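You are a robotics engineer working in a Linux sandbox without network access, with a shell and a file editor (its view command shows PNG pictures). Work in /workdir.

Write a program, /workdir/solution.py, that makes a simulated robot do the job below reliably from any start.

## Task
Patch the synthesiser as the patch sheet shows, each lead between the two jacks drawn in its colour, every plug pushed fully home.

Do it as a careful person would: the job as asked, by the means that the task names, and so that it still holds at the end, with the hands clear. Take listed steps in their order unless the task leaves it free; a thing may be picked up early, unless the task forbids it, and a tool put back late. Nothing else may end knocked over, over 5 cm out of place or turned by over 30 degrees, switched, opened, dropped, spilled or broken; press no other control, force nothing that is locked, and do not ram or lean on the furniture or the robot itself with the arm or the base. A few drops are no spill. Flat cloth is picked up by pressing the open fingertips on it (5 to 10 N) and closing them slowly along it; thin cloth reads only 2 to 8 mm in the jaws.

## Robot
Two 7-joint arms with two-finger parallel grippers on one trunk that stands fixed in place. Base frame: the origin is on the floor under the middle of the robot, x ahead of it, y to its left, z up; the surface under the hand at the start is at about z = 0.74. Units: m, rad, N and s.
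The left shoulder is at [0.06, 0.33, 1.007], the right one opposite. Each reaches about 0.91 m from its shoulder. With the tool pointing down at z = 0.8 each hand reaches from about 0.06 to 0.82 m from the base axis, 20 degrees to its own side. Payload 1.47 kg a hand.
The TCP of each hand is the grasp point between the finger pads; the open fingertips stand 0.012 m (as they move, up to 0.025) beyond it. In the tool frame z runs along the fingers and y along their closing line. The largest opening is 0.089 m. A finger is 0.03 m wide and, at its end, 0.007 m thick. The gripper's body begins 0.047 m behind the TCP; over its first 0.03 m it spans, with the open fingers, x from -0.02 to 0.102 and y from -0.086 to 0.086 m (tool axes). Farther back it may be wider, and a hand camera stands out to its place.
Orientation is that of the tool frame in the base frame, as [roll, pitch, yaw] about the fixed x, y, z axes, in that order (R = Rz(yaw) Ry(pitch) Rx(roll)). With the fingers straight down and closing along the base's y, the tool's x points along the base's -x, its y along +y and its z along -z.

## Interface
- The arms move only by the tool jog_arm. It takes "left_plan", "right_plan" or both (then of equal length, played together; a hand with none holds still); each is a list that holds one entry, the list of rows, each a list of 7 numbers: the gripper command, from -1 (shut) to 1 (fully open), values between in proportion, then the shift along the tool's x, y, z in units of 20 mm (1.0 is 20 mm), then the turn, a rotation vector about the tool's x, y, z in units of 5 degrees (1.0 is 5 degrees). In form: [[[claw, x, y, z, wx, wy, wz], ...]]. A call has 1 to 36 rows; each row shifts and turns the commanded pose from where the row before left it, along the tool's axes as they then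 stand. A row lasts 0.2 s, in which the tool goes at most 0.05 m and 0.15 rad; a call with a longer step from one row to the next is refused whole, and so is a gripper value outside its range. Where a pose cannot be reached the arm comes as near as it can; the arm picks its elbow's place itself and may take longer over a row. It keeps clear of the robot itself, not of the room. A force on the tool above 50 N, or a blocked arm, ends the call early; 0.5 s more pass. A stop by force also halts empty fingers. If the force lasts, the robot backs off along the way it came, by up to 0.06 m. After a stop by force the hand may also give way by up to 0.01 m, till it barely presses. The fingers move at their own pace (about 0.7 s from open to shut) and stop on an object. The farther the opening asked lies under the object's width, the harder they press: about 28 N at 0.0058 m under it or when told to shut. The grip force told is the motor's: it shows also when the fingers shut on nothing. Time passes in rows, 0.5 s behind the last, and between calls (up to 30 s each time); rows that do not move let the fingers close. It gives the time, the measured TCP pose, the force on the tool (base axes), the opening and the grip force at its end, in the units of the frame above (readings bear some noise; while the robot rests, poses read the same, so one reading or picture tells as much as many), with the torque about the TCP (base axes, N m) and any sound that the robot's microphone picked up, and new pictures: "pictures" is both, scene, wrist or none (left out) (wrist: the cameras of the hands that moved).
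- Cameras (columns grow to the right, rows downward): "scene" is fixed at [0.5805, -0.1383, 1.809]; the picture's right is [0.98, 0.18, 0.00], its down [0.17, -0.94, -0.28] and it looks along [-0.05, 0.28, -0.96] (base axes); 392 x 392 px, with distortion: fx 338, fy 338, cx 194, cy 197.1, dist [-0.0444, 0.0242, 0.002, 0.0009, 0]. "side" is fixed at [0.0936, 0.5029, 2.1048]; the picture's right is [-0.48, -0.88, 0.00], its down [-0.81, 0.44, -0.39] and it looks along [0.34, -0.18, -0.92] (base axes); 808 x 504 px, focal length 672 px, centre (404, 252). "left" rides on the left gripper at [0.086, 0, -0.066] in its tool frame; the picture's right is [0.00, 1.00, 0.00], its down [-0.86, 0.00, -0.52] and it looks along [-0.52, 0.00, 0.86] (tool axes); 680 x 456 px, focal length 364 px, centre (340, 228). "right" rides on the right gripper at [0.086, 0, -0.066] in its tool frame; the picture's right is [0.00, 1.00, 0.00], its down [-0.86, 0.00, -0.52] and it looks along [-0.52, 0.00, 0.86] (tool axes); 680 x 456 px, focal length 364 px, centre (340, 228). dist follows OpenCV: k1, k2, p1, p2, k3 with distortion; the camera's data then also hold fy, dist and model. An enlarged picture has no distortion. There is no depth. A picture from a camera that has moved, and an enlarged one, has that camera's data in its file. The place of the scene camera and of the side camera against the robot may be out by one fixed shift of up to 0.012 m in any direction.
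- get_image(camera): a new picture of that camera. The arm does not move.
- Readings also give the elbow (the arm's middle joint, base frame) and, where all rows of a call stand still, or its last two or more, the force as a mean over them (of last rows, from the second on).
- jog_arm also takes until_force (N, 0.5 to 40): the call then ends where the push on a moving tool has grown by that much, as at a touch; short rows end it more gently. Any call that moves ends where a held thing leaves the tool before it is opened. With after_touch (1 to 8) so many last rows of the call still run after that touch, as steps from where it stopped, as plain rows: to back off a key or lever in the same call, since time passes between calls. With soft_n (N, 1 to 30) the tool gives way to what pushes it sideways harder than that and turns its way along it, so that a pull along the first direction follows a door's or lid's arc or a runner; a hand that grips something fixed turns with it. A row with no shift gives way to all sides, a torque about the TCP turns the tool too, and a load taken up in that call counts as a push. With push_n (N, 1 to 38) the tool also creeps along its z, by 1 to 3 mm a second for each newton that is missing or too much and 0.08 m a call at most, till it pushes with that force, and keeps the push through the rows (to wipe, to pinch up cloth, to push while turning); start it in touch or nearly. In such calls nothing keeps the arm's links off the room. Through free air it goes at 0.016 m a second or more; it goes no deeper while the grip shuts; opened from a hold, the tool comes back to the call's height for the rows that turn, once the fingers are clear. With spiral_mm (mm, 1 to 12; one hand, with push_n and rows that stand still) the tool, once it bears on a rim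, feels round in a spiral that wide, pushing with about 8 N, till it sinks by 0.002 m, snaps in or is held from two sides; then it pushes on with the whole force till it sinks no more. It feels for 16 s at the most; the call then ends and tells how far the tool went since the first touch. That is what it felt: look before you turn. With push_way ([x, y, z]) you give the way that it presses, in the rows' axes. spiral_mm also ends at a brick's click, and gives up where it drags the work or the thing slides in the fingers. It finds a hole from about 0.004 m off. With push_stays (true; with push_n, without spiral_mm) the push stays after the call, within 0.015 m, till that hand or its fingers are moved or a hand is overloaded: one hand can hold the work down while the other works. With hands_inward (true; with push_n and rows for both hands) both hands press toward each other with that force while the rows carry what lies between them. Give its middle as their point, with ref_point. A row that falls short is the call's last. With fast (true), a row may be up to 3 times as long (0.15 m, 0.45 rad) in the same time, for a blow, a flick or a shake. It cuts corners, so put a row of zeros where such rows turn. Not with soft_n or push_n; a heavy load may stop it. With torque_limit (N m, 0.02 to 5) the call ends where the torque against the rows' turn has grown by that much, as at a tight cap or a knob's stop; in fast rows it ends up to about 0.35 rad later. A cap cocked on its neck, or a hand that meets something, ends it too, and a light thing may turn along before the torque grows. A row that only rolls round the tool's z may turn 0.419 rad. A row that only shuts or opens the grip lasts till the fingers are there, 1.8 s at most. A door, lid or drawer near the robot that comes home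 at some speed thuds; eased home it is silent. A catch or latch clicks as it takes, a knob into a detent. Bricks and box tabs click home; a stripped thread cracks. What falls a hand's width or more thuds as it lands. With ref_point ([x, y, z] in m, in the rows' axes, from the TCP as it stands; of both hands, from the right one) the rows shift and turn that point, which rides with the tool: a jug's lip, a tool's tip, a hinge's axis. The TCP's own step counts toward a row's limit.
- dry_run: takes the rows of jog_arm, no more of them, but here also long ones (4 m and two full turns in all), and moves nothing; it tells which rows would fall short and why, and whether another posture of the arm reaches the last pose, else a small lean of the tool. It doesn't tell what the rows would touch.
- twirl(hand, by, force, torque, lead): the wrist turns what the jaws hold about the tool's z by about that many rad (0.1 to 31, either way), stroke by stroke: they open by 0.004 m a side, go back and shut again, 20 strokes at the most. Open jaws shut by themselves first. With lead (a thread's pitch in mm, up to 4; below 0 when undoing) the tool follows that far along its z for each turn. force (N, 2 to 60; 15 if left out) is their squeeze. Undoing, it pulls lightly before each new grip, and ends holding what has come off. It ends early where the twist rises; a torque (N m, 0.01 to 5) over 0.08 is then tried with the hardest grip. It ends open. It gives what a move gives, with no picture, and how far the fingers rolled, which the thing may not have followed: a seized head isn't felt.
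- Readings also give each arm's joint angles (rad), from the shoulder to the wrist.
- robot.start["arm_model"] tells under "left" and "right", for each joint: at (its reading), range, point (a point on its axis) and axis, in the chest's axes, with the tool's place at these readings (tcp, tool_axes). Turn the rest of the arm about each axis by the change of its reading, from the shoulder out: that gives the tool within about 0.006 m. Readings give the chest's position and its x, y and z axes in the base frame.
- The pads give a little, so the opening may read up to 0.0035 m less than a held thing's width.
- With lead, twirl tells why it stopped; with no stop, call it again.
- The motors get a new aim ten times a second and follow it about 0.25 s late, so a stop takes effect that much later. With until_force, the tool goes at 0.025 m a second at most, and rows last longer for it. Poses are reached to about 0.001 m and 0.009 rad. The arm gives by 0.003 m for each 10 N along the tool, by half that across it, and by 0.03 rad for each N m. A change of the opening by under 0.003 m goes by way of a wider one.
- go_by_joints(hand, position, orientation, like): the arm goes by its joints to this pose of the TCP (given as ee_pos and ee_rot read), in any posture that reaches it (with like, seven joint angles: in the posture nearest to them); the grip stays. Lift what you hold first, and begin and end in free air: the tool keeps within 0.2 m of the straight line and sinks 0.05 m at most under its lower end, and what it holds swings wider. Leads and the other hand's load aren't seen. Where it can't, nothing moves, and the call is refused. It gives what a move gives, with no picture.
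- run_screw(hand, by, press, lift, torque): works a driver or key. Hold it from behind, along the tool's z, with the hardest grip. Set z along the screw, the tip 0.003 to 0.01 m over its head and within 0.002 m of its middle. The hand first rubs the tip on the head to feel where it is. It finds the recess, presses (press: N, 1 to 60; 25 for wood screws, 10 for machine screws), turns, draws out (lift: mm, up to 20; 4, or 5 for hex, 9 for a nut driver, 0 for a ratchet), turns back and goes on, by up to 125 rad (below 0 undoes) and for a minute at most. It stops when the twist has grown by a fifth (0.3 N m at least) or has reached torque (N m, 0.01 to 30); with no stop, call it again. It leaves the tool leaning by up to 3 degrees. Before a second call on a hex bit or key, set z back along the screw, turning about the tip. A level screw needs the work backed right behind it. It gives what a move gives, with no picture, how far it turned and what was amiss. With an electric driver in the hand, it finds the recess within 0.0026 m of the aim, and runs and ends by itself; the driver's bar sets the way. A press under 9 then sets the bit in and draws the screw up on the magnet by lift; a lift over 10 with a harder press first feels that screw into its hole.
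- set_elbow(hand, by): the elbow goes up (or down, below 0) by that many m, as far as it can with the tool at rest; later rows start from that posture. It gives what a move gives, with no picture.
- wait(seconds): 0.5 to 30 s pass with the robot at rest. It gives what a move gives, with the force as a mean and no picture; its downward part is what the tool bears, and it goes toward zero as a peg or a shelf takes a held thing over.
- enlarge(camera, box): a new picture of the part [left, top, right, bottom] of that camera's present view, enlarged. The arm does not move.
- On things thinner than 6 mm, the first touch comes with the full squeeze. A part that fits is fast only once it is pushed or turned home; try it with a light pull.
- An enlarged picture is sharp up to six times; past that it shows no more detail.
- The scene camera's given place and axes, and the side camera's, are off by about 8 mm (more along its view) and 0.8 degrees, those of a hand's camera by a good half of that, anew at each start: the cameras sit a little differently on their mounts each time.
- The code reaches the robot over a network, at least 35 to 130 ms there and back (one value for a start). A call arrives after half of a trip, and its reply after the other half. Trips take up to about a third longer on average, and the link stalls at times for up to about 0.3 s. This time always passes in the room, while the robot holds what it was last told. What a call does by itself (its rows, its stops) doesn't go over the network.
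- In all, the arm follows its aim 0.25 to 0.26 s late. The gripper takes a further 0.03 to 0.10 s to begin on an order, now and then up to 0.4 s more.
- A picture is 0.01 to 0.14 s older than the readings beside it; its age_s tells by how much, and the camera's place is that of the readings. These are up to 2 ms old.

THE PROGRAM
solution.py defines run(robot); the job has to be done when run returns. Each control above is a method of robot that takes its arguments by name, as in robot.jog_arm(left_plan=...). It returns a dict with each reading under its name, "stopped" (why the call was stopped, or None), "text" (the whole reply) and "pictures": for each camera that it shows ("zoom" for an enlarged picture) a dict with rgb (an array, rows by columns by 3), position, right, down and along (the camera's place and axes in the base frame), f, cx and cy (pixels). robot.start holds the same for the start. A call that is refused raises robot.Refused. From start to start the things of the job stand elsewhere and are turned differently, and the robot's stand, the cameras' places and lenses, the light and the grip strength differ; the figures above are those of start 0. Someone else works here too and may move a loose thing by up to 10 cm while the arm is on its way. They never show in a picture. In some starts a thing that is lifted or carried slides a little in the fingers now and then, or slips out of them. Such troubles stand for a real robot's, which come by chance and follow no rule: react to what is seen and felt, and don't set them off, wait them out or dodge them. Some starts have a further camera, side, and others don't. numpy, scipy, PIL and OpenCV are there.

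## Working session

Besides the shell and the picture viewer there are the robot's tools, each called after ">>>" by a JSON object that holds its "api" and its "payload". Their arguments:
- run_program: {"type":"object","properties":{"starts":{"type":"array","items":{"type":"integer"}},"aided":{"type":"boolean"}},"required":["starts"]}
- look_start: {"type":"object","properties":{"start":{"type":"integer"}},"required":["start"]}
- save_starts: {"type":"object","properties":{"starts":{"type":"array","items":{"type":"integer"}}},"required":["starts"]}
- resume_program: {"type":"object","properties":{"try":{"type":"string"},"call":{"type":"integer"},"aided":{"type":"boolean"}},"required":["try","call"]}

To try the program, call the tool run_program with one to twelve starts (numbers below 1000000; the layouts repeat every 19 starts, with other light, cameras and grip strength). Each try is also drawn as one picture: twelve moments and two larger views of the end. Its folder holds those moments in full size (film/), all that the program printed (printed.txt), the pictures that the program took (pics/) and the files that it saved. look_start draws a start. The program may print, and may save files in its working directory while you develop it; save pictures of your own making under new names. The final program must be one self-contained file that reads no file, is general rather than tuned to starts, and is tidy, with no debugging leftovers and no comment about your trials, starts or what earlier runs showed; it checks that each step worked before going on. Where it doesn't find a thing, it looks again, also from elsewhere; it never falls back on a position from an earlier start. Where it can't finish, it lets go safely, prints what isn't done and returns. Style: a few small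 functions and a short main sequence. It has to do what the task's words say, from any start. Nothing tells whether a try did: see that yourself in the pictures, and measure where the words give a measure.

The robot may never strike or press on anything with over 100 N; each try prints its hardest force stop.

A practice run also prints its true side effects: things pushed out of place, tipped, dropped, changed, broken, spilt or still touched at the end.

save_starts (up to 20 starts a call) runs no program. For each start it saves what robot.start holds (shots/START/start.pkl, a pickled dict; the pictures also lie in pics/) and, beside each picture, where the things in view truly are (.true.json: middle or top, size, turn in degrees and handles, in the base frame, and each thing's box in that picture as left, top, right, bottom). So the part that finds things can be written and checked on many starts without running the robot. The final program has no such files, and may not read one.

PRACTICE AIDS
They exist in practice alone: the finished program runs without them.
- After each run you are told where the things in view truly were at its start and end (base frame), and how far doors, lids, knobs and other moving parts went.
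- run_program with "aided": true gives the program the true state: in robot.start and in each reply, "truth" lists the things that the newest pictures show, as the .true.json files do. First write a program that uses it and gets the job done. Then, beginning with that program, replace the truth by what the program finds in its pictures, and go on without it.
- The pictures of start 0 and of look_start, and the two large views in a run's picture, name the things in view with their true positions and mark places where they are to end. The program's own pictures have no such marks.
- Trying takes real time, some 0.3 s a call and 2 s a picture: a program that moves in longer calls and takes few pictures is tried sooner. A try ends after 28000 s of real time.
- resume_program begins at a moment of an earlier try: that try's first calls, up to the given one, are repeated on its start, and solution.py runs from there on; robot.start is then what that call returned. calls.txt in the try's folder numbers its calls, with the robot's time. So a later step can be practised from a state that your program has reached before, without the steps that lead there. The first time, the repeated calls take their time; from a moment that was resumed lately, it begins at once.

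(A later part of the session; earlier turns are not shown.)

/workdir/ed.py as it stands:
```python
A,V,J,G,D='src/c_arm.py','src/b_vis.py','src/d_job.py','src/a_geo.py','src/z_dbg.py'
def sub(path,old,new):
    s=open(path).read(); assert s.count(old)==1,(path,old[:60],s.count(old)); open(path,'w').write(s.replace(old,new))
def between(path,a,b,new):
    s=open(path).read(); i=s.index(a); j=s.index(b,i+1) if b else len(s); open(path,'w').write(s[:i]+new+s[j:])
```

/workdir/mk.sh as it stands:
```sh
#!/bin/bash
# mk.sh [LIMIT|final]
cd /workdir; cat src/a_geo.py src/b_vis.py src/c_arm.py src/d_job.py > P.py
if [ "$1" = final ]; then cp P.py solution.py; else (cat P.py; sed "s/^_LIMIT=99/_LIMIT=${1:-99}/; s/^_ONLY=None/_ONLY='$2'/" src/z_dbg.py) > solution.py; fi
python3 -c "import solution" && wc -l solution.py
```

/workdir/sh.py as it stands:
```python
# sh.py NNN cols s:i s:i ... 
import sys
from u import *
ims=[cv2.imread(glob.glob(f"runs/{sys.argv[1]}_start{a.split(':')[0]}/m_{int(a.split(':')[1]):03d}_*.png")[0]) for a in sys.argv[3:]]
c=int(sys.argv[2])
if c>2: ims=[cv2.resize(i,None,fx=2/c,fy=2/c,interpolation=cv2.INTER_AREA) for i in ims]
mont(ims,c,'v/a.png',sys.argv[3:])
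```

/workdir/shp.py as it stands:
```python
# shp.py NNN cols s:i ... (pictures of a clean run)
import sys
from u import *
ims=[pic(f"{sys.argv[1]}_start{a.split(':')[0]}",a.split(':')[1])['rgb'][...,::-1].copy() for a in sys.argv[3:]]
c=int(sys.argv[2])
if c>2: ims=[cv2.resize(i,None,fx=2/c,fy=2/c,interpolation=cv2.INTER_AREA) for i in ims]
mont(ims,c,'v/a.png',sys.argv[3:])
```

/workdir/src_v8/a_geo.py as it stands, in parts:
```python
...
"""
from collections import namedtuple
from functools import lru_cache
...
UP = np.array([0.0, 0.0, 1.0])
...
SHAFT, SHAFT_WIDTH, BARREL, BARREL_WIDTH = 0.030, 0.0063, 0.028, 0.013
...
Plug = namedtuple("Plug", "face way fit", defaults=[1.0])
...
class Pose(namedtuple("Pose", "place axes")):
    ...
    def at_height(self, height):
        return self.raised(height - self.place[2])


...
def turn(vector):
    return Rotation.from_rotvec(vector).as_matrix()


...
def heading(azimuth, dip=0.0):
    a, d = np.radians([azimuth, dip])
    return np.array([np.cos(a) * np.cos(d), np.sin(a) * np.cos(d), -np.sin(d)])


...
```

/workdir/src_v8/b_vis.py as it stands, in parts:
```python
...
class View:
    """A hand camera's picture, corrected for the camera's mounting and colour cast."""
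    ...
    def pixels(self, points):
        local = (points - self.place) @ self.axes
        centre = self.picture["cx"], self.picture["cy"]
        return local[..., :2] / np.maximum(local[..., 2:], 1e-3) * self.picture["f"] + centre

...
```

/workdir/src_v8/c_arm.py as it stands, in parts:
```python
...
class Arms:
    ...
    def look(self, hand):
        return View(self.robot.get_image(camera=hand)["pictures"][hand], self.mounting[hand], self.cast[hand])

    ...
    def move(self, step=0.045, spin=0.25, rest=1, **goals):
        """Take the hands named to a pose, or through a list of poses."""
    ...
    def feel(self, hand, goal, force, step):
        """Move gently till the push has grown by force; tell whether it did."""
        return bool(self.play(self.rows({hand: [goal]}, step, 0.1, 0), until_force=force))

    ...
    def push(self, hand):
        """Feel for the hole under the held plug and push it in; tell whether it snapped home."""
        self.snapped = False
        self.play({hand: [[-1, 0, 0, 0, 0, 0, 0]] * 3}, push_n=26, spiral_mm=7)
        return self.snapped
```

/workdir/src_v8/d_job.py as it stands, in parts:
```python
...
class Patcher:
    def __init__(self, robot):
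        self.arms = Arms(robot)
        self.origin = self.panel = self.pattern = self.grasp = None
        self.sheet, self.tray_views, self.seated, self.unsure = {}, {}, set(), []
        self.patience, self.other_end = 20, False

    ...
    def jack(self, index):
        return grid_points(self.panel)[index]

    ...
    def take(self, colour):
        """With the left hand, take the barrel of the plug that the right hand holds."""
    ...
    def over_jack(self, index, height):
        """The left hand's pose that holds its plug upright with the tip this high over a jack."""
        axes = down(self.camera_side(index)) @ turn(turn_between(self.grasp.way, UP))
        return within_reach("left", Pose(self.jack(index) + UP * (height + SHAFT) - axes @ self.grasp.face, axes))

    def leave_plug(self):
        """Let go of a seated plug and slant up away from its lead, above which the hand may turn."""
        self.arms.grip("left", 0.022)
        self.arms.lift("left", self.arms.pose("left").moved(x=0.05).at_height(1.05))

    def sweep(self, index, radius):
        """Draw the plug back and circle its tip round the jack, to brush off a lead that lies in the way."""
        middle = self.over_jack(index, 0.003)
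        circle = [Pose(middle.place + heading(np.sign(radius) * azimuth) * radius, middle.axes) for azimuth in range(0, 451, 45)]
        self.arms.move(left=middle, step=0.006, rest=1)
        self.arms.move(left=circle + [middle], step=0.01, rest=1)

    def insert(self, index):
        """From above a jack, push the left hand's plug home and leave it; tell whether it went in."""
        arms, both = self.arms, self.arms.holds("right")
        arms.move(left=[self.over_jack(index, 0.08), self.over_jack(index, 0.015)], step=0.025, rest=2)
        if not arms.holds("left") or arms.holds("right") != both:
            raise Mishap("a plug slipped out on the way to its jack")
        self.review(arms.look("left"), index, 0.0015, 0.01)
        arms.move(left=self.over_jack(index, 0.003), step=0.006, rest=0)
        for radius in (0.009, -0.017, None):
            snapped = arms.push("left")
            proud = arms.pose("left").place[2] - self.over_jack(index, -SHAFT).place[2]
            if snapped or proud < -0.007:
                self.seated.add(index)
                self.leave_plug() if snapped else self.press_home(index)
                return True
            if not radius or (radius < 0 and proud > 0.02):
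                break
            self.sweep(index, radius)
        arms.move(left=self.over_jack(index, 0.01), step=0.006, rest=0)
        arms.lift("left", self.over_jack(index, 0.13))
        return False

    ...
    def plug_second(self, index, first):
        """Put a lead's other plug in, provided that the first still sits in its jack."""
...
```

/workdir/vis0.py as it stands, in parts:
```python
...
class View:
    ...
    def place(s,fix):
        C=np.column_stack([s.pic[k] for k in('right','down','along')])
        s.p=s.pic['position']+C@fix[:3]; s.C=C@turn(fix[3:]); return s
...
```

View /workdir/v/a.png

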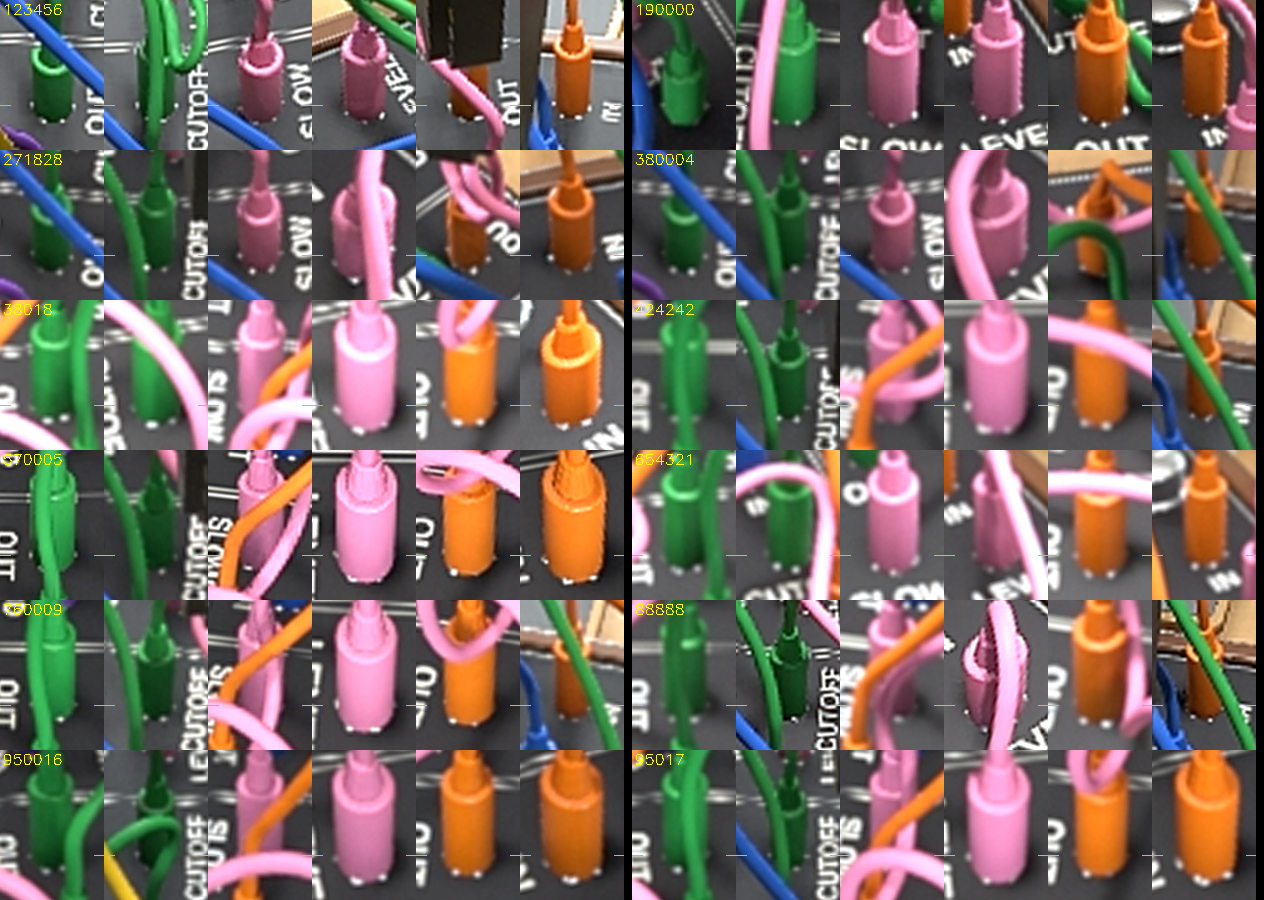

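```bash
cd /workdir && python3 shp.py 039 3 950016:184 950016:200 950016:203 950016:244 950016:246 950016:283 950016:285 950016:323 950016:701 950016:800 950016:837 950016:857 && echo ok; python3 lg.py 037_start4012 292 303;  python3 lg.py 037_start4021 290 312; python3 lg.py 037_start4024 292 304
```

```text
ok
292 plug_first.review PANEL (-0.4,0.9,0.0) 0.65
293 insert note [([0.5789,0.2137,0.7897]),[([-0.001,-0.,0.0346]),([0.0048,-0.,1.]),1.0],[np.float64(124.715326184053)]]
294 plug_first.insert.move t=448 r6 L(0.577,0.213,0.869) w12.8
296 plug_first.insert.review PANEL (-0.1,0.0,0.0) 0.44
297 plug_first.insert.move t=450 r5 L(0.579,0.216,0.858) w12.8
298 plug_first.insert.push t=455 r13 L(0.579,0.214,0.820) w12.8 the left tool went since the first touch: [-0.0007, -0.0008, -0.0327] | heard: snap | stopped in row 3 (left hand): it sank and bears again, or is held from two sides; the commanded pose is now the me
299 insert.leave_plug.grip t=456 r3 L(0.579,0.214,0.821) w21.7
300 leave_plug.lift.feel t=466 r15 L(0.551,0.254,1.050) w21.7
301 take.swing t=472 r5 L(0.493,0.076,1.080) w21.7
302 take.move t=473 r2 L(0.495,0.077,1.008) w39.8
290 plug_first.review PANEL (-0.3,0.2,0.0) 0.61
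291 insert note [([0.5185,0.1609,0.7904]),[([-0.0008,0.,0.0358]),([-0.0021,0.,1.]),1.0],[np.float64(124.29136657247577)]]
292 plug_first.insert.move t=433 r6 L(0.516,0.162,0.871) w12.7
294 plug_first.insert.review PANEL (0.2,0.3,0.0) 0.41
295 plug_first.insert.move t=435 r4 L(0.520,0.161,0.859) w12.7
296 plug_first.insert.push t=439 r13 L(0.519,0.161,0.826) w12.7 the left tool went since the first touch: [0.0, 0.0004, -0.0191] | heard: snap | stopped in row 3 (left hand): it sank and bears again, or is held from two sides; the commanded pose is now the measure
297 insert.leave_plug.grip t=440 r4 L(0.520,0.161,0.826) w21.6
298 leave_plug.lift.feel t=450 r13 L(0.491,0.202,1.049) w21.6
299 take.swing t=456 r4 L(0.434,0.024,1.080) w21.6
300 take.move t=457 r1 L(0.433,0.024,1.007) w39.4
302 take PLUG yellow fit 0.78 (0.436,0.020,0.921) way (-0.35,-0.47,-0.81) truth-est (0.1,-1.3,-1.0)
303 take.move t=460 r2 L(0.448,0.036,0.951) w39.4
304 take.pinch.grip t=461 r2 L(0.448,0.036,0.951) w12.6
305 take.grip t=462 r2 R(0.432,0.005,0.902) w34.9
306 take.move t=462 r2 R(0.471,-0.033,0.901) w34.9
307 plug_second.move t=466 r7 L(0.602,0.066,0.965) w12.6 R(0.538,-0.326,1.022) w34.9
309 plug_second.review PANEL (-0.2,-0.7,0.0) 0.77
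310 insert note [([0.6018,0.0669,0.7904]),[([-0.0011,0.,0.0358]),([0.0034,-0.,1.]),1.0],[np.float64(-127.70863342752423)]]
311 plug_second.insert.move t=469 r5 L(0.602,0.067,0.872) w12.6
292 plug_first.insert.move t=432 r6 L(0.470,0.165,0.869) w12.9
294 plug_first.insert.review PANEL (-0.1,-0.1,0.0) 0.41
295 plug_first.insert.move t=434 r5 L(0.469,0.163,0.858) w12.9
296 plug_first.insert.push t=439 r15 L(0.469,0.164,0.824) w12.9 the left tool went since the first touch: [-0.0003, 0.0006, -0.028] | heard: snap | stopped in row 3 (left hand): it sank and bears again, or is held from two sides; the commanded pose is now the meas
297 insert.leave_plug.grip t=440 r3 L(0.469,0.164,0.825) w21.2 F(-2,0,3)
298 leave_plug.lift.feel t=449 r16 L(0.442,0.205,1.048) w21.5
299 take.swing t=455 r5 L(0.386,0.026,1.080) w21.5
300 take.move t=456 r2 L(0.384,0.026,1.008) w39.6
302 take PLUG yellow fit 0.84 (0.388,0.023,0.919) way (-0.35,-0.46,-0.82) truth-est (0.2,0.8,-0.0)
303 take.move t=459 r3 L(0.403,0.039,0.948) w39.6
```

View /workdir/v/a.png

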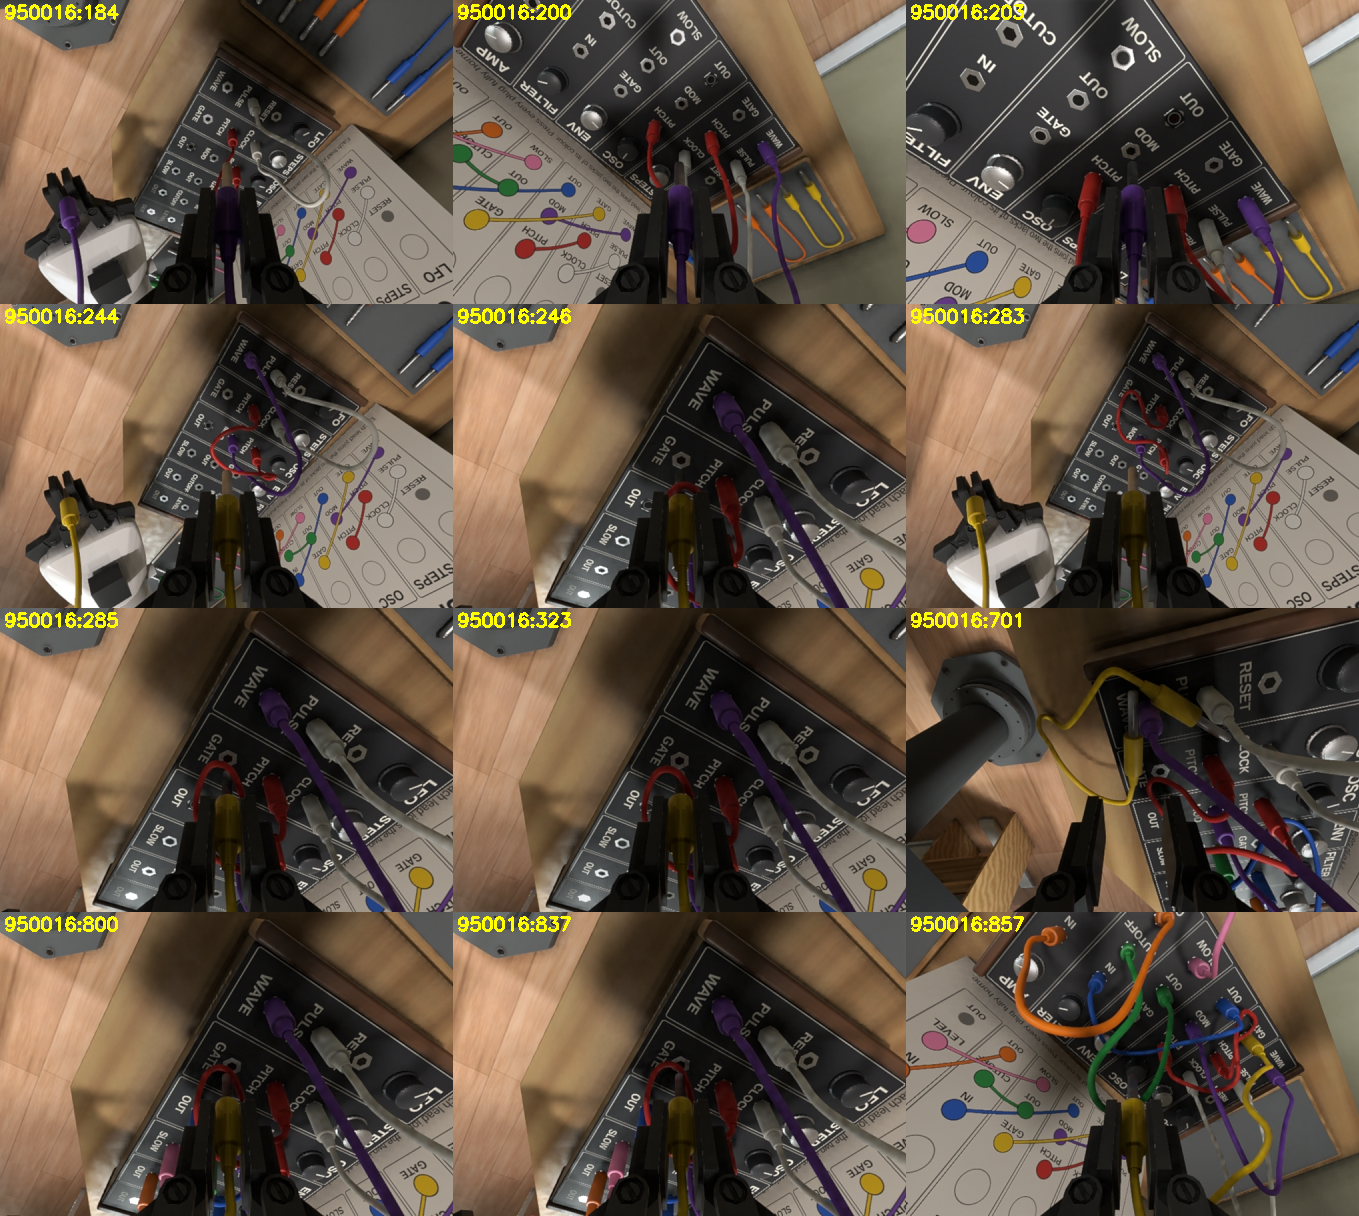

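```bash
cd /workdir && cat > x/t1.py <<'E'
def shot(robot,p):
    j=p.jack(3)
    for c in('right','left','scene','side'):
        try: q=robot.get_image(camera=c)['pictures'][c] if c in('left','right') else _C[c]
        except Exception: continue
        x,y=View(q).pixels(j+UP*.02); r=110 if c in('left','right') else 32
        if c=='right': robot.enlarge(camera=c,box=[int(max(x-r,0)),int(max(y-r,0)),int(min(x+r,680)),int(min(y+r,456))]) if 0<x<680 and 0<y<456 else None
_C={}
def test(p,a,robot):
    pose=a.pose('left'); p.grasp=Plug((p.jack(3)+UP*.033-pose.place)@pose.axes,-UP@pose.axes)
    def rep(t):
        s=a.push('left'); print(t,s,round((a.pose('left').place[2]-p.over_jack(3,-SHAFT).place[2])*1000,1),a.reading['left_force']); a.look('left'); return s
    if rep('first'): return
    a.look('right')
    for ang in(35,70,-35,-70):
        mid=p.over_jack(3,-0.012); R=turn(UP*np.radians(ang)); j=p.jack(3)
        a.move(left=a.pose('left').at_height(mid.place[2]),step=0.006,rest=0)
        st=a.feel('left',Pose(j+R@(mid.place-j),R@mid.axes),12,0.01); print('turn',ang,st,a.reading['left_force'],a.reading['left_joint angles']); a.look('left')
        if rep(ang): break
E
python3 mkres2.py 039_start950016 1,5,4,8,0,7 x/t1.py
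```

```text
(no output)
```

>>> {"api": "resume_program", "payload": {"try": "039_start950016", "call": 211, "aided": true}}

```text
start 950016: the program ran to its end; ended at 488 s after 22 calls; force stops 0; side effects: patch yellow a is still touched; patch white is still touched; patch purple is still touched; patch red is still touched; patch yellow is still touched; picture: runs/040_start950016/film.png
truly, at the start (base frame, m): synthesiser cable middle [0.818, -0.2, 0.751]; synthesiser cable plug middle [0.717, -0.183, 0.754], turned -90.0 degrees; synthesiser cable plug middle [0.717, -0.217, 0.754], turned -90.0 degrees; synthesiser cable middle [0.704, 0.453, 0.751]; synthesiser cable plug middle [0.69, 0.352, 0.754], turned 2.0 degrees; synthesiser cable plug middle [0.724, 0.353, 0.754], turned 2.0 degrees; synthesiser cable middle [0.818, -0.338, 0.751]; synthesiser cable plug middle [0.717, -0.321, 0.754], turned -90.0 degrees; synthesiser cable plug middle [0.717, -0.355, 0.754], turned -90.0 degrees; synthesiser cable middle [0.566, 0.449, 0.751]; synthesiser cable plug middle [0.552, 0.348, 0.754], turned 2.0 degrees; synthesiser cable plug middle [0.586, 0.349, 0.754], turned 2.0 degrees; synthesiser cable middle [0.773, 0.455, 0.751]; synthesiser cable plug middle [0.759, 0.354, 0.754], turned 2.0 degrees; synthesiser cable plug middle [0.793, 0.355, 0.754], turned 2.0 degrees; synthesiser cable middle [0.818, -0.269, 0.751]
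truly, at the end (base frame, m): synthesiser cable middle [0.609, 0.216, 0.884]; synthesiser cable plug middle [0.654, 0.177, 0.795], turned 35.0 degrees; synthesiser cable plug middle [0.612, 0.223, 0.795], turned 129.0 degrees; synthesiser cable middle [0.569, 0.184, 0.858]; synthesiser cable plug middle [0.573, 0.219, 0.795], turned -60.0 degrees; synthesiser cable plug middle [0.621, 0.125, 0.795], turned -118.0 degrees; synthesiser cable middle [0.603, 0.168, 0.82]; synthesiser cable plug middle [0.658, 0.127, 0.795], turned 11.0 degrees; synthesiser cable plug middle [0.616, 0.174, 0.795], turned 127.0 degrees; synthesiser cable middle [0.586, 0.137, 0.892]; synthesiser cable plug middle [0.579, 0.17, 0.795], turned -89.0 degrees; synthesiser cable plug middle [0.564, 0.111, 0.807], turned -38.0 degrees; synthesiser cable middle [0.773, 0.455, 0.751]; synthesiser cable plug middle [0.759, 0.354, 0.754], turned 2.0 degrees; synthesiser cable plug middle [0.793, 0.355, 0.754], turned 2.0 degrees; synthesiser cable middle [0.818, -0.269, 0.751]
first False 4.3 [0.9, 1.1, 1.4]
turn 35 False [1.9, 1.4, -3.2] [0.634, 0.415, -0.363, 1.904, 0.171, 0.859, 2.99]
35 False 3.9 [-2.0, 0.2, 0.9]
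turn 70 True [1.6, 1.8, 1.2] [0.014, 0.421, 0.3, 1.88, -0.138, 0.878, -0.932]
70 False 17.4 [-9.0, 2.7, 11.7]
turn -35 False [3.0, 4.3, -8.8] [0.452, 0.414, -0.171, 1.906, 0.093, 0.836, 1.754]
-35 True -2.5 [1.1, 2.2, -1.3]
leads 3.0 mishaps 0
```

```bash
cd /workdir && cat > x/t1.py <<'E'
def test(p,a,robot):
    pose=a.pose('left'); p.grasp=Plug((p.jack(3)+UP*.033-pose.place)@pose.axes,-UP@pose.axes)
    def rep(t):
        s=a.push('left'); print(t,s,round((a.pose('left').place[2]-p.over_jack(3,-SHAFT).place[2])*1000,1),a.reading['left_force']); a.look('left'); return s
    if rep('first'): return
    j=p.jack(3)
    for ang in(-40,-80):
        mid=p.over_jack(3,-0.012); R=turn(UP*np.radians(ang))
        a.move(left=a.pose('left').at_height(mid.place[2]),step=0.006,rest=0)
        st=a.feel('left',Pose(j+R@(mid.place-j),R@mid.axes),12,0.01); print('turn',ang,st,a.reading['left_force']); a.look('left')
        if rep(ang): break
E
python3 mkres2.py 039_start950016 1,5,4,8,0,7 x/t1.py; ls runs/040_start950016/*.png; python3 sh.py 040 2 950016:1 950016:2 950016:5 950016:7
```

```text
runs/040_start950016/film.png
runs/040_start950016/m_001_left.png
runs/040_start950016/m_002_right.png
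runs/040_start950016/m_005_left.png
runs/040_start950016/m_007_left.png
runs/040_start950016/m_011_left.png
runs/040_start950016/m_013_left.png
runs/040_start950016/m_016_left.png
runs/040_start950016/m_018_left.png
runs/040_start950016/m_019_left.png
runs/040_start950016/m_020_right.png
runs/040_start950016/m_021_zoom.png
```

>>> {"api": "resume_program", "payload": {"try": "039_start950016", "call": 211, "aided": true}}

```text
start 950016: the program ran to its end; ended at 470 s after 15 calls; force stops 0; side effects: patch yellow a is still touched; patch yellow b is still touched; patch white is still touched; patch red is still touched; patch yellow is still touched; picture: runs/041_start950016/film.png
truly, at the start (base frame, m): synthesiser cable middle [0.818, -0.2, 0.751]; synthesiser cable plug middle [0.717, -0.183, 0.754], turned -90.0 degrees; synthesiser cable plug middle [0.717, -0.217, 0.754], turned -90.0 degrees; synthesiser cable middle [0.704, 0.453, 0.751]; synthesiser cable plug middle [0.69, 0.352, 0.754], turned 2.0 degrees; synthesiser cable plug middle [0.724, 0.353, 0.754], turned 2.0 degrees; synthesiser cable middle [0.818, -0.338, 0.751]; synthesiser cable plug middle [0.717, -0.321, 0.754], turned -90.0 degrees; synthesiser cable plug middle [0.717, -0.355, 0.754], turned -90.0 degrees; synthesiser cable middle [0.566, 0.449, 0.751]; synthesiser cable plug middle [0.552, 0.348, 0.754], turned 2.0 degrees; synthesiser cable plug middle [0.586, 0.349, 0.754], turned 2.0 degrees; synthesiser cable middle [0.773, 0.455, 0.751]; synthesiser cable plug middle [0.759, 0.354, 0.754], turned 2.0 degrees; synthesiser cable plug middle [0.793, 0.355, 0.754], turned 2.0 degrees; synthesiser cable middle [0.818, -0.269, 0.751]
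truly, at the end (base frame, m): synthesiser cable middle [0.66, 0.209, 0.885]; synthesiser cable plug middle [0.656, 0.177, 0.795], turned 34.0 degrees; synthesiser cable plug middle [0.614, 0.224, 0.795], turned 128.0 degrees; synthesiser cable middle [0.618, 0.175, 0.888]; synthesiser cable plug middle [0.576, 0.221, 0.795], turned -58.0 degrees; synthesiser cable plug middle [0.622, 0.124, 0.795], turned -119.0 degrees; synthesiser cable middle [0.605, 0.155, 0.825]; synthesiser cable plug middle [0.66, 0.127, 0.795], turned 10.0 degrees; synthesiser cable plug middle [0.618, 0.174, 0.795], turned 126.0 degrees; synthesiser cable middle [0.544, 0.128, 0.932]; synthesiser cable plug middle [0.581, 0.171, 0.798], turned -140.0 degrees; synthesiser cable plug middle [0.497, 0.033, 0.923], turned -131.0 degrees; synthesiser cable middle [0.773, 0.455, 0.751]; synthesiser cable plug middle [0.759, 0.354, 0.754], turned 2.0 degrees; synthesiser cable plug middle [0.793, 0.355, 0.754], turned 2.0 degrees; synthesiser cable middle [0.818, -0.269, 0.751]
first False 4.3 [0.9, 1.1, 1.4]
turn -40 False [-0.8, 0.4, -1.5]
-40 False 9.7 [1.0, -0.3, 6.1]
turn -80 False [4.5, 1.3, 1.2]
-80 False 3.5 [-1.0, -0.3, 0.6]
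leads 3.0 mishaps 0
```

View /workdir/v/a.png

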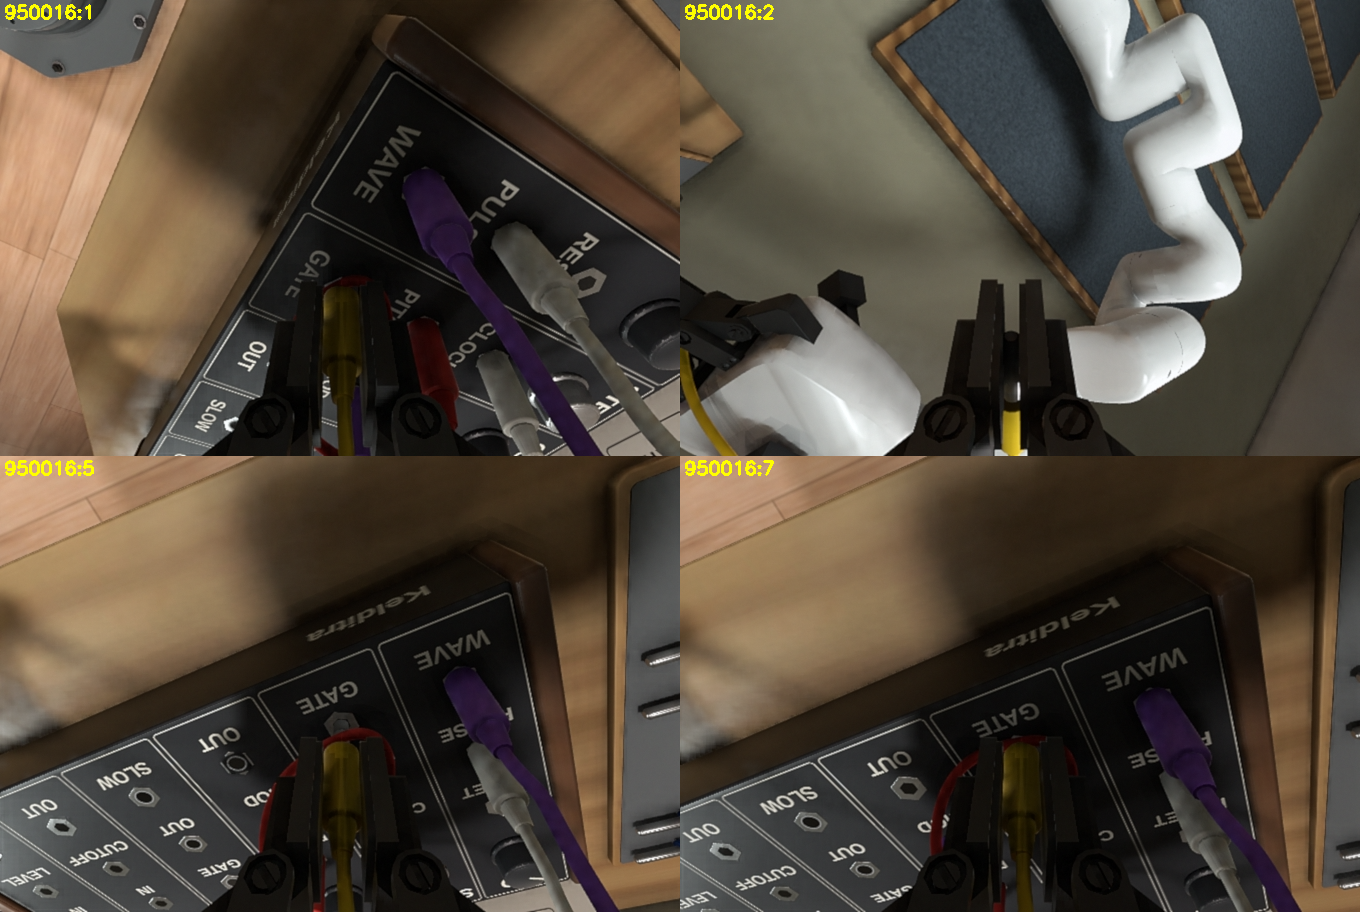

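```bash
cd /workdir && cat > x/t1.py <<'E'
def test(p,a,robot):
    pose=a.pose('left'); p.grasp=Plug((p.jack(3)+UP*.033-pose.place)@pose.axes,-UP@pose.axes)
    def rep(t):
        s=a.push('left'); print(t,s,round((a.pose('left').place[2]-p.over_jack(3,-SHAFT).place[2])*1000,1),a.reading['left_force']); return s
    if rep('first'): return
    for az in(180,-135):
        def at(d,h):
            q=p.over_jack(3,h); return Pose(q.place+heading(az)*d,q.axes)
        a.move(left=at(0,0.01),step=0.006,rest=0)
        a.move(left=[at(0,0.05),at(0.035,0.05)],step=0.015,rest=0); a.look('left')
        a.move(left=at(0.035,0.002),step=0.012,rest=1); a.look('left')
        st=a.feel('left',at(-0.02,0.002),8,0.005); print(st,a.reading['left_force'],(a.pose('left').place-at(0,0).place).round(3)); a.look('left')
        a.move(left=at(0,0.003),step=0.006,rest=1); a.look('left')
        if rep(az): p.leave_plug(); a.look('left'); break
E
python3 mkres2.py 039_start950016 1,5,4,8,0,7 x/t1.py
```

```text
(no output)
```

>>> {"api": "resume_program", "payload": {"try": "039_start950016", "call": 211, "aided": true}}

```text
start 950016: the program ran to its end; ended at 469 s after 17 calls; force stops 0; side effects: patch yellow b is still touched; picture: runs/042_start950016/film.png
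truly, at the start (base frame, m): synthesiser cable middle [0.818, -0.2, 0.751]; synthesiser cable plug middle [0.717, -0.183, 0.754], turned -90.0 degrees; synthesiser cable plug middle [0.717, -0.217, 0.754], turned -90.0 degrees; synthesiser cable middle [0.704, 0.453, 0.751]; synthesiser cable plug middle [0.69, 0.352, 0.754], turned 2.0 degrees; synthesiser cable plug middle [0.724, 0.353, 0.754], turned 2.0 degrees; synthesiser cable middle [0.818, -0.338, 0.751]; synthesiser cable plug middle [0.717, -0.321, 0.754], turned -90.0 degrees; synthesiser cable plug middle [0.717, -0.355, 0.754], turned -90.0 degrees; synthesiser cable middle [0.566, 0.449, 0.751]; synthesiser cable plug middle [0.552, 0.348, 0.754], turned 2.0 degrees; synthesiser cable plug middle [0.586, 0.349, 0.754], turned 2.0 degrees; synthesiser cable middle [0.773, 0.455, 0.751]; synthesiser cable plug middle [0.759, 0.354, 0.754], turned 2.0 degrees; synthesiser cable plug middle [0.793, 0.355, 0.754], turned 2.0 degrees; synthesiser cable middle [0.818, -0.269, 0.751]
truly, at the end (base frame, m): synthesiser cable middle [0.645, 0.215, 0.891]; synthesiser cable plug middle [0.656, 0.177, 0.795], turned 34.0 degrees; synthesiser cable plug middle [0.614, 0.224, 0.795], turned 128.0 degrees; synthesiser cable middle [0.618, 0.177, 0.888]; synthesiser cable plug middle [0.576, 0.221, 0.795], turned -58.0 degrees; synthesiser cable plug middle [0.622, 0.124, 0.795], turned -119.0 degrees; synthesiser cable middle [0.619, 0.153, 0.833]; synthesiser cable plug middle [0.66, 0.127, 0.795], turned 10.0 degrees; synthesiser cable plug middle [0.618, 0.174, 0.795], turned 126.0 degrees; synthesiser cable middle [0.568, 0.122, 0.932]; synthesiser cable plug middle [0.58, 0.171, 0.795], turned -59.0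 degrees; synthesiser cable plug middle [0.497, 0.033, 0.923], turned -131.0 degrees; synthesiser cable middle [0.773, 0.455, 0.751]; synthesiser cable plug middle [0.759, 0.354, 0.754], turned 2.0 degrees; synthesiser cable plug middle [0.793, 0.355, 0.754], turned 2.0 degrees; synthesiser cable middle [0.818, -0.269, 0.751]
first False 4.3 [0.9, 1.1, 1.4]
False [-1.7, -2.3, 0.4] [ 0.019 -0.001  0.001]
180 True -3.3 [1.9, -0.6, -0.2]
leads 3.0 mishaps 0
```

```bash
cd /workdir && python3 sh.py 042 3 $(ls runs/042_start950016/m_*_left.png | head -9 | sed 's/.*m_0*\([0-9]\+\)_.*/950016:\1/')
```

```text
(no output)
```

View /workdir/v/a.png

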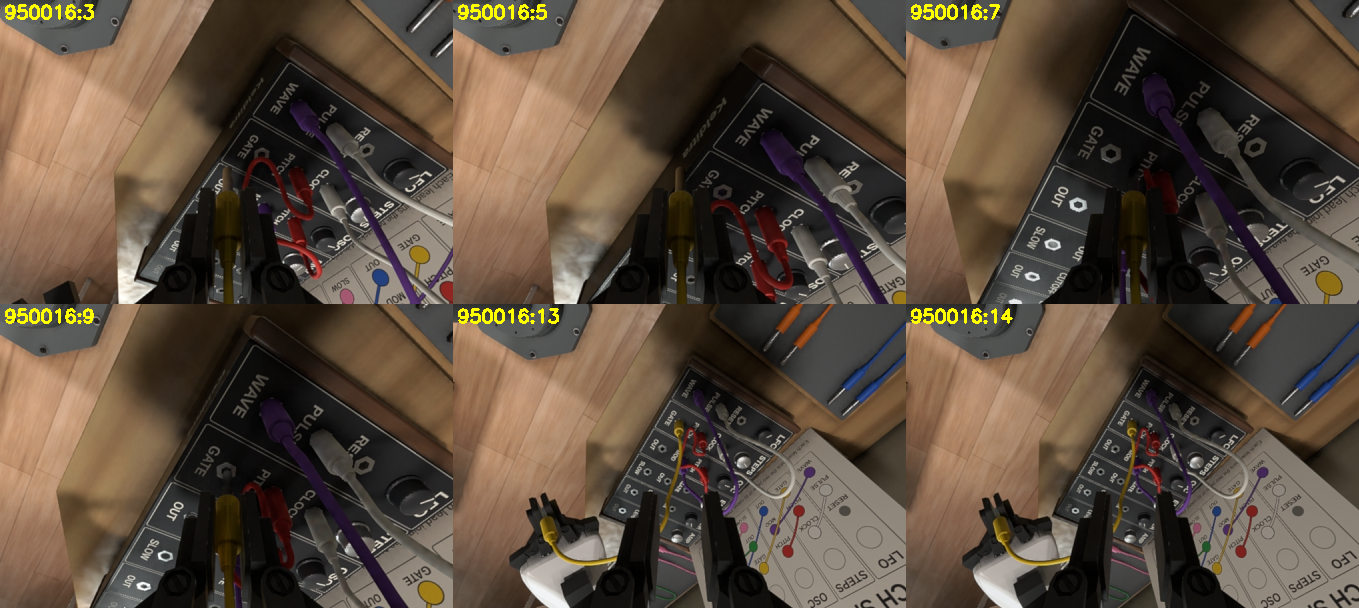

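```bash
cd /workdir && python3 - <<'E'
from ed import *
between(J,'    def sweep(','    def insert(','''    def sweep(self, index):
        """Draw the plug back and circle its tip round the jack, to brush off a lead that lies in the way."""
        middle = self.over_jack(index, 0.003)
        circle = [Pose(middle.place + heading(azimuth) * 0.009, middle.axes) for azimuth in range(0, 451, 45)]
        self.arms.move(left=middle, step=0.006, rest=1)
        self.arms.move(left=circle + [middle], step=0.01, rest=1)

    def plough(self, index):
        """Lift the plug out of a loop that lies round the jack and shove the loop off, each time from another open side."""
        sides = [self.panel.axes @ heading(azimuth) * 0.034 for azimuth in (180, -127, 127)]
        sides = [side for side in sides if all(np.linalg.norm(self.jack(index) + side - self.jack(other)) > 0.02 for other in self.seated)]
        side = sides[self.ploughed[index] % len(sides)]
        self.ploughed[index] += 1
        self.arms.move(left=self.over_jack(index, 0.01), step=0.006, rest=0)
        for part, height in ((0, 0.05), (1, 0.05), (1, 0.002), (-0.55, 0.002)):
            pose = self.over_jack(index, height)
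            self.arms.feel("left", Pose(pose.place + side * part, pose.axes), 7, 0.005)
        self.arms.move(left=self.over_jack(index, 0.003), step=0.006, rest=1)

''')
sub(J,"for radius in (0.009, -0.017, None):","for remedy in (self.sweep, self.plough, self.plough, None):")
sub(J,'''            if not radius or (radius < 0 and proud > 0.02):
                break
            self.sweep(index, radius)
''','''            if remedy:
                remedy(index)
''')
sub(J,"self.patience, self.other_end = 20, False","self.patience, self.other_end, self.ploughed = 20, False, Counter()")
sub(G,"from collections import namedtuple","from collections import Counter, namedtuple")
E
cat > x/t1.py <<'E'
def test(p,a,robot):
    pose=a.pose('left'); p.grasp=Plug((p.jack(3)+UP*.033-pose.place)@pose.axes,-UP@pose.axes)
    print(a.push('left')); p.sweep(3); s=a.push('left'); print(s)
    for _ in range(2):
        if not s: p.plough(3); s=a.push('left'); print('plough',s)
    if not s: return
    p.seated.add(3); p.leave_plug(); p.take('yellow')
    push=a.push; n=[0]
    def fake(h):
        n[0]+=1; a.look('left'); return n[0]>3 and push(h)
    a.push=fake; p.plug_second(11,3)
E
python3 mkres2.py 039_start950016 1,5,4,8,0,7 x/t1.py
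```

```text
(no output)
```

>>> {"api": "resume_program", "payload": {"try": "039_start950016", "call": 211, "aided": true}}

```text
start 950016: the program ran to its end; ended at 547 s after 49 calls; force stops 0; side effects: none; picture: runs/043_start950016/film.png
truly, at the start (base frame, m): synthesiser cable middle [0.818, -0.2, 0.751]; synthesiser cable plug middle [0.717, -0.183, 0.754], turned -90.0 degrees; synthesiser cable plug middle [0.717, -0.217, 0.754], turned -90.0 degrees; synthesiser cable middle [0.704, 0.453, 0.751]; synthesiser cable plug middle [0.69, 0.352, 0.754], turned 2.0 degrees; synthesiser cable plug middle [0.724, 0.353, 0.754], turned 2.0 degrees; synthesiser cable middle [0.818, -0.338, 0.751]; synthesiser cable plug middle [0.717, -0.321, 0.754], turned -90.0 degrees; synthesiser cable plug middle [0.717, -0.355, 0.754], turned -90.0 degrees; synthesiser cable middle [0.566, 0.449, 0.751]; synthesiser cable plug middle [0.552, 0.348, 0.754], turned 2.0 degrees; synthesiser cable plug middle [0.586, 0.349, 0.754], turned 2.0 degrees; synthesiser cable middle [0.773, 0.455, 0.751]; synthesiser cable plug middle [0.759, 0.354, 0.754], turned 2.0 degrees; synthesiser cable plug middle [0.793, 0.355, 0.754], turned 2.0 degrees; synthesiser cable middle [0.818, -0.269, 0.751]
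truly, at the end (base frame, m): synthesiser cable middle [0.647, 0.217, 0.89]; synthesiser cable plug middle [0.656, 0.177, 0.795], turned 35.0 degrees; synthesiser cable plug middle [0.614, 0.224, 0.795], turned 128.0 degrees; synthesiser cable middle [0.619, 0.177, 0.888]; synthesiser cable plug middle [0.576, 0.221, 0.795], turned -58.0 degrees; synthesiser cable plug middle [0.622, 0.124, 0.795], turned -119.0 degrees; synthesiser cable middle [0.618, 0.157, 0.831]; synthesiser cable plug middle [0.66, 0.127, 0.795], turned 10.0 degrees; synthesiser cable plug middle [0.618, 0.174, 0.795], turned 125.0 degrees; synthesiser cable middle [0.638, 0.128, 0.887]; synthesiser cable plug middle [0.58, 0.171, 0.795], turned -59.0 degrees; synthesiser cable plug middle [0.664, 0.077, 0.795], turned -118.0 degrees; synthesiser cable middle [0.773, 0.455, 0.751]; synthesiser cable plug middle [0.759, 0.354, 0.754], turned 2.0 degrees; synthesiser cable plug middle [0.793, 0.355, 0.754], turned 2.0 degrees; synthesiser cable middle [0.818, -0.269, 0.751]
False
False
plough True
leads 4.0 mishaps 0
```

```bash
cd /workdir && python3 lg.py 043_start950016 | cut -c1-170; ./mk.sh final; diff sol_v8.py solution.py | grep -c '^[<>]'
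```

```text
0 test.push t=442 r22 L(0.580,0.172,0.827) w12.8 the left tool went since the first touch: [0.0007, 0.0, -0.0154] | stopped in row 3 (left hand): it sank and bears again,
1 test.sweep.move t=443 r9 L(0.578,0.171,0.855) w12.8
2 test.sweep.move t=446 r13 L(0.579,0.171,0.855) w12.8
3 test.push t=451 r17 L(0.579,0.172,0.827) w12.8 the left tool went since the first touch: [0.0003, 0.0008, -0.0253] | stopped in row 3 (left hand): it sank and bears aga
4 test.plough.move t=453 r7 L(0.579,0.171,0.862) w12.8
5 test.plough.feel t=455 r8 L(0.579,0.172,0.903) w12.8
6 test.plough.feel t=457 r7 L(0.544,0.169,0.902) w12.8
7 test.plough.feel t=460 r8 L(0.544,0.167,0.855) w12.8
8 test.plough.feel t=463 r9 L(0.596,0.173,0.856) w12.8 F(-3,-1,1)
9 test.plough.move t=464 r5 L(0.579,0.172,0.856) w12.8
10 test.push t=470 r18 L(0.580,0.172,0.822) w12.8 the left tool went since the first touch: [0.0007, 0.0, -0.0139] | heard: snap | stopped in row 3 (left hand): it sank a
11 test.leave_plug.grip t=471 r2 L(0.580,0.172,0.822) w22.1
12 leave_plug.lift.feel t=481 r14 L(0.550,0.212,1.050) w22.1
13 test.take.swing t=487 r5 L(0.494,0.033,1.080) w22.1
14 test.take.move t=488 r1 L(0.494,0.033,1.006) w40.1
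16 test.take PLUG yellow fit 0.82 (0.494,0.032,0.919) way (-0.41,-0.40,-0.82) truth-est (0.5,-1.0,-0.3)
17 test.take.move t=491 r3 L(0.509,0.046,0.949) w40.1
18 take.pinch.grip t=492 r2 L(0.509,0.045,0.950) w12.6
19 test.take.grip t=493 r2 R(0.491,0.015,0.901) w35.0
20 test.take.move t=494 r2 R(0.525,-0.028,0.901) w35.0
21 test.plug_second.move t=498 r8 L(0.662,0.077,0.966) w12.6 R(0.605,-0.322,1.020) w35.0
23 test.plug_second.review PANEL (-0.0,-1.0,0.0) 0.78
24 insert note [([0.664,0.0779,0.7901]),[([-0.0004,0.,0.0364]),([0.0018,-0.,1.]),1.0],[np.float64(-126.42699582383356)]]
25 plug_second.insert.move t=500 r5 L(0.665,0.080,0.871) w12.6
27 plug_second.insert.review PANEL (-0.5,-0.7,0.0) 0.71
28 plug_second.insert.move t=501 r4 L(0.663,0.076,0.860) w12.6
30 insert.sweep.move t=502 r2 L(0.663,0.078,0.860) w12.6
31 insert.sweep.move t=506 r8 L(0.664,0.077,0.859) w12.6
33 insert.plough.move t=507 r2 L(0.664,0.078,0.867) w12.6
34 insert.plough.feel t=509 r5 L(0.664,0.078,0.907) w12.6
35 insert.plough.feel t=511 r4 L(0.630,0.074,0.907) w12.6
36 insert.plough.feel t=514 r5 L(0.630,0.075,0.858) w12.6
37 insert.plough.feel t=516 r7 L(0.683,0.079,0.861) w12.6
38 insert.plough.move t=518 r3 L(0.663,0.077,0.859) w12.6
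40 insert.plough.move t=519 r2 L(0.664,0.077,0.866) w12.6
41 insert.plough.feel t=521 r5 L(0.662,0.079,0.907) w12.6
42 insert.plough.feel t=523 r4 L(0.646,0.048,0.906) w12.6
43 insert.plough.feel t=526 r5 L(0.647,0.049,0.859) w12.6
44 insert.plough.feel t=529 r6 L(0.673,0.093,0.857) w12.6
45 insert.plough.move t=530 r4 L(0.664,0.077,0.860) w12.6
47 insert.fake.push t=536 r14 L(0.664,0.077,0.824) w12.6 the left tool went since the first touch: [0.0002, -0.0006, -0.0143] | heard: snap | stopped in row 3 (left hand)
48 insert.leave_plug.grip t=537 r2 L(0.664,0.076,0.825) w22.2
49 leave_plug.lift.feel t=547 r9 L(0.636,0.035,1.049) w22.2
1120 solution.py
27
```

```bash
cd /workdir && cp -r src src_v9 && cp solution.py sol_v9.py && grep -c "practice\|_LOG\|pickle" solution.py; python3 shp.py 039 3 95017:156 95017:168 95017:174 95017:181 95017:183 95017:191 950016:408 950016:426 950016:696 && echo ok
```

```text
0
ok
```

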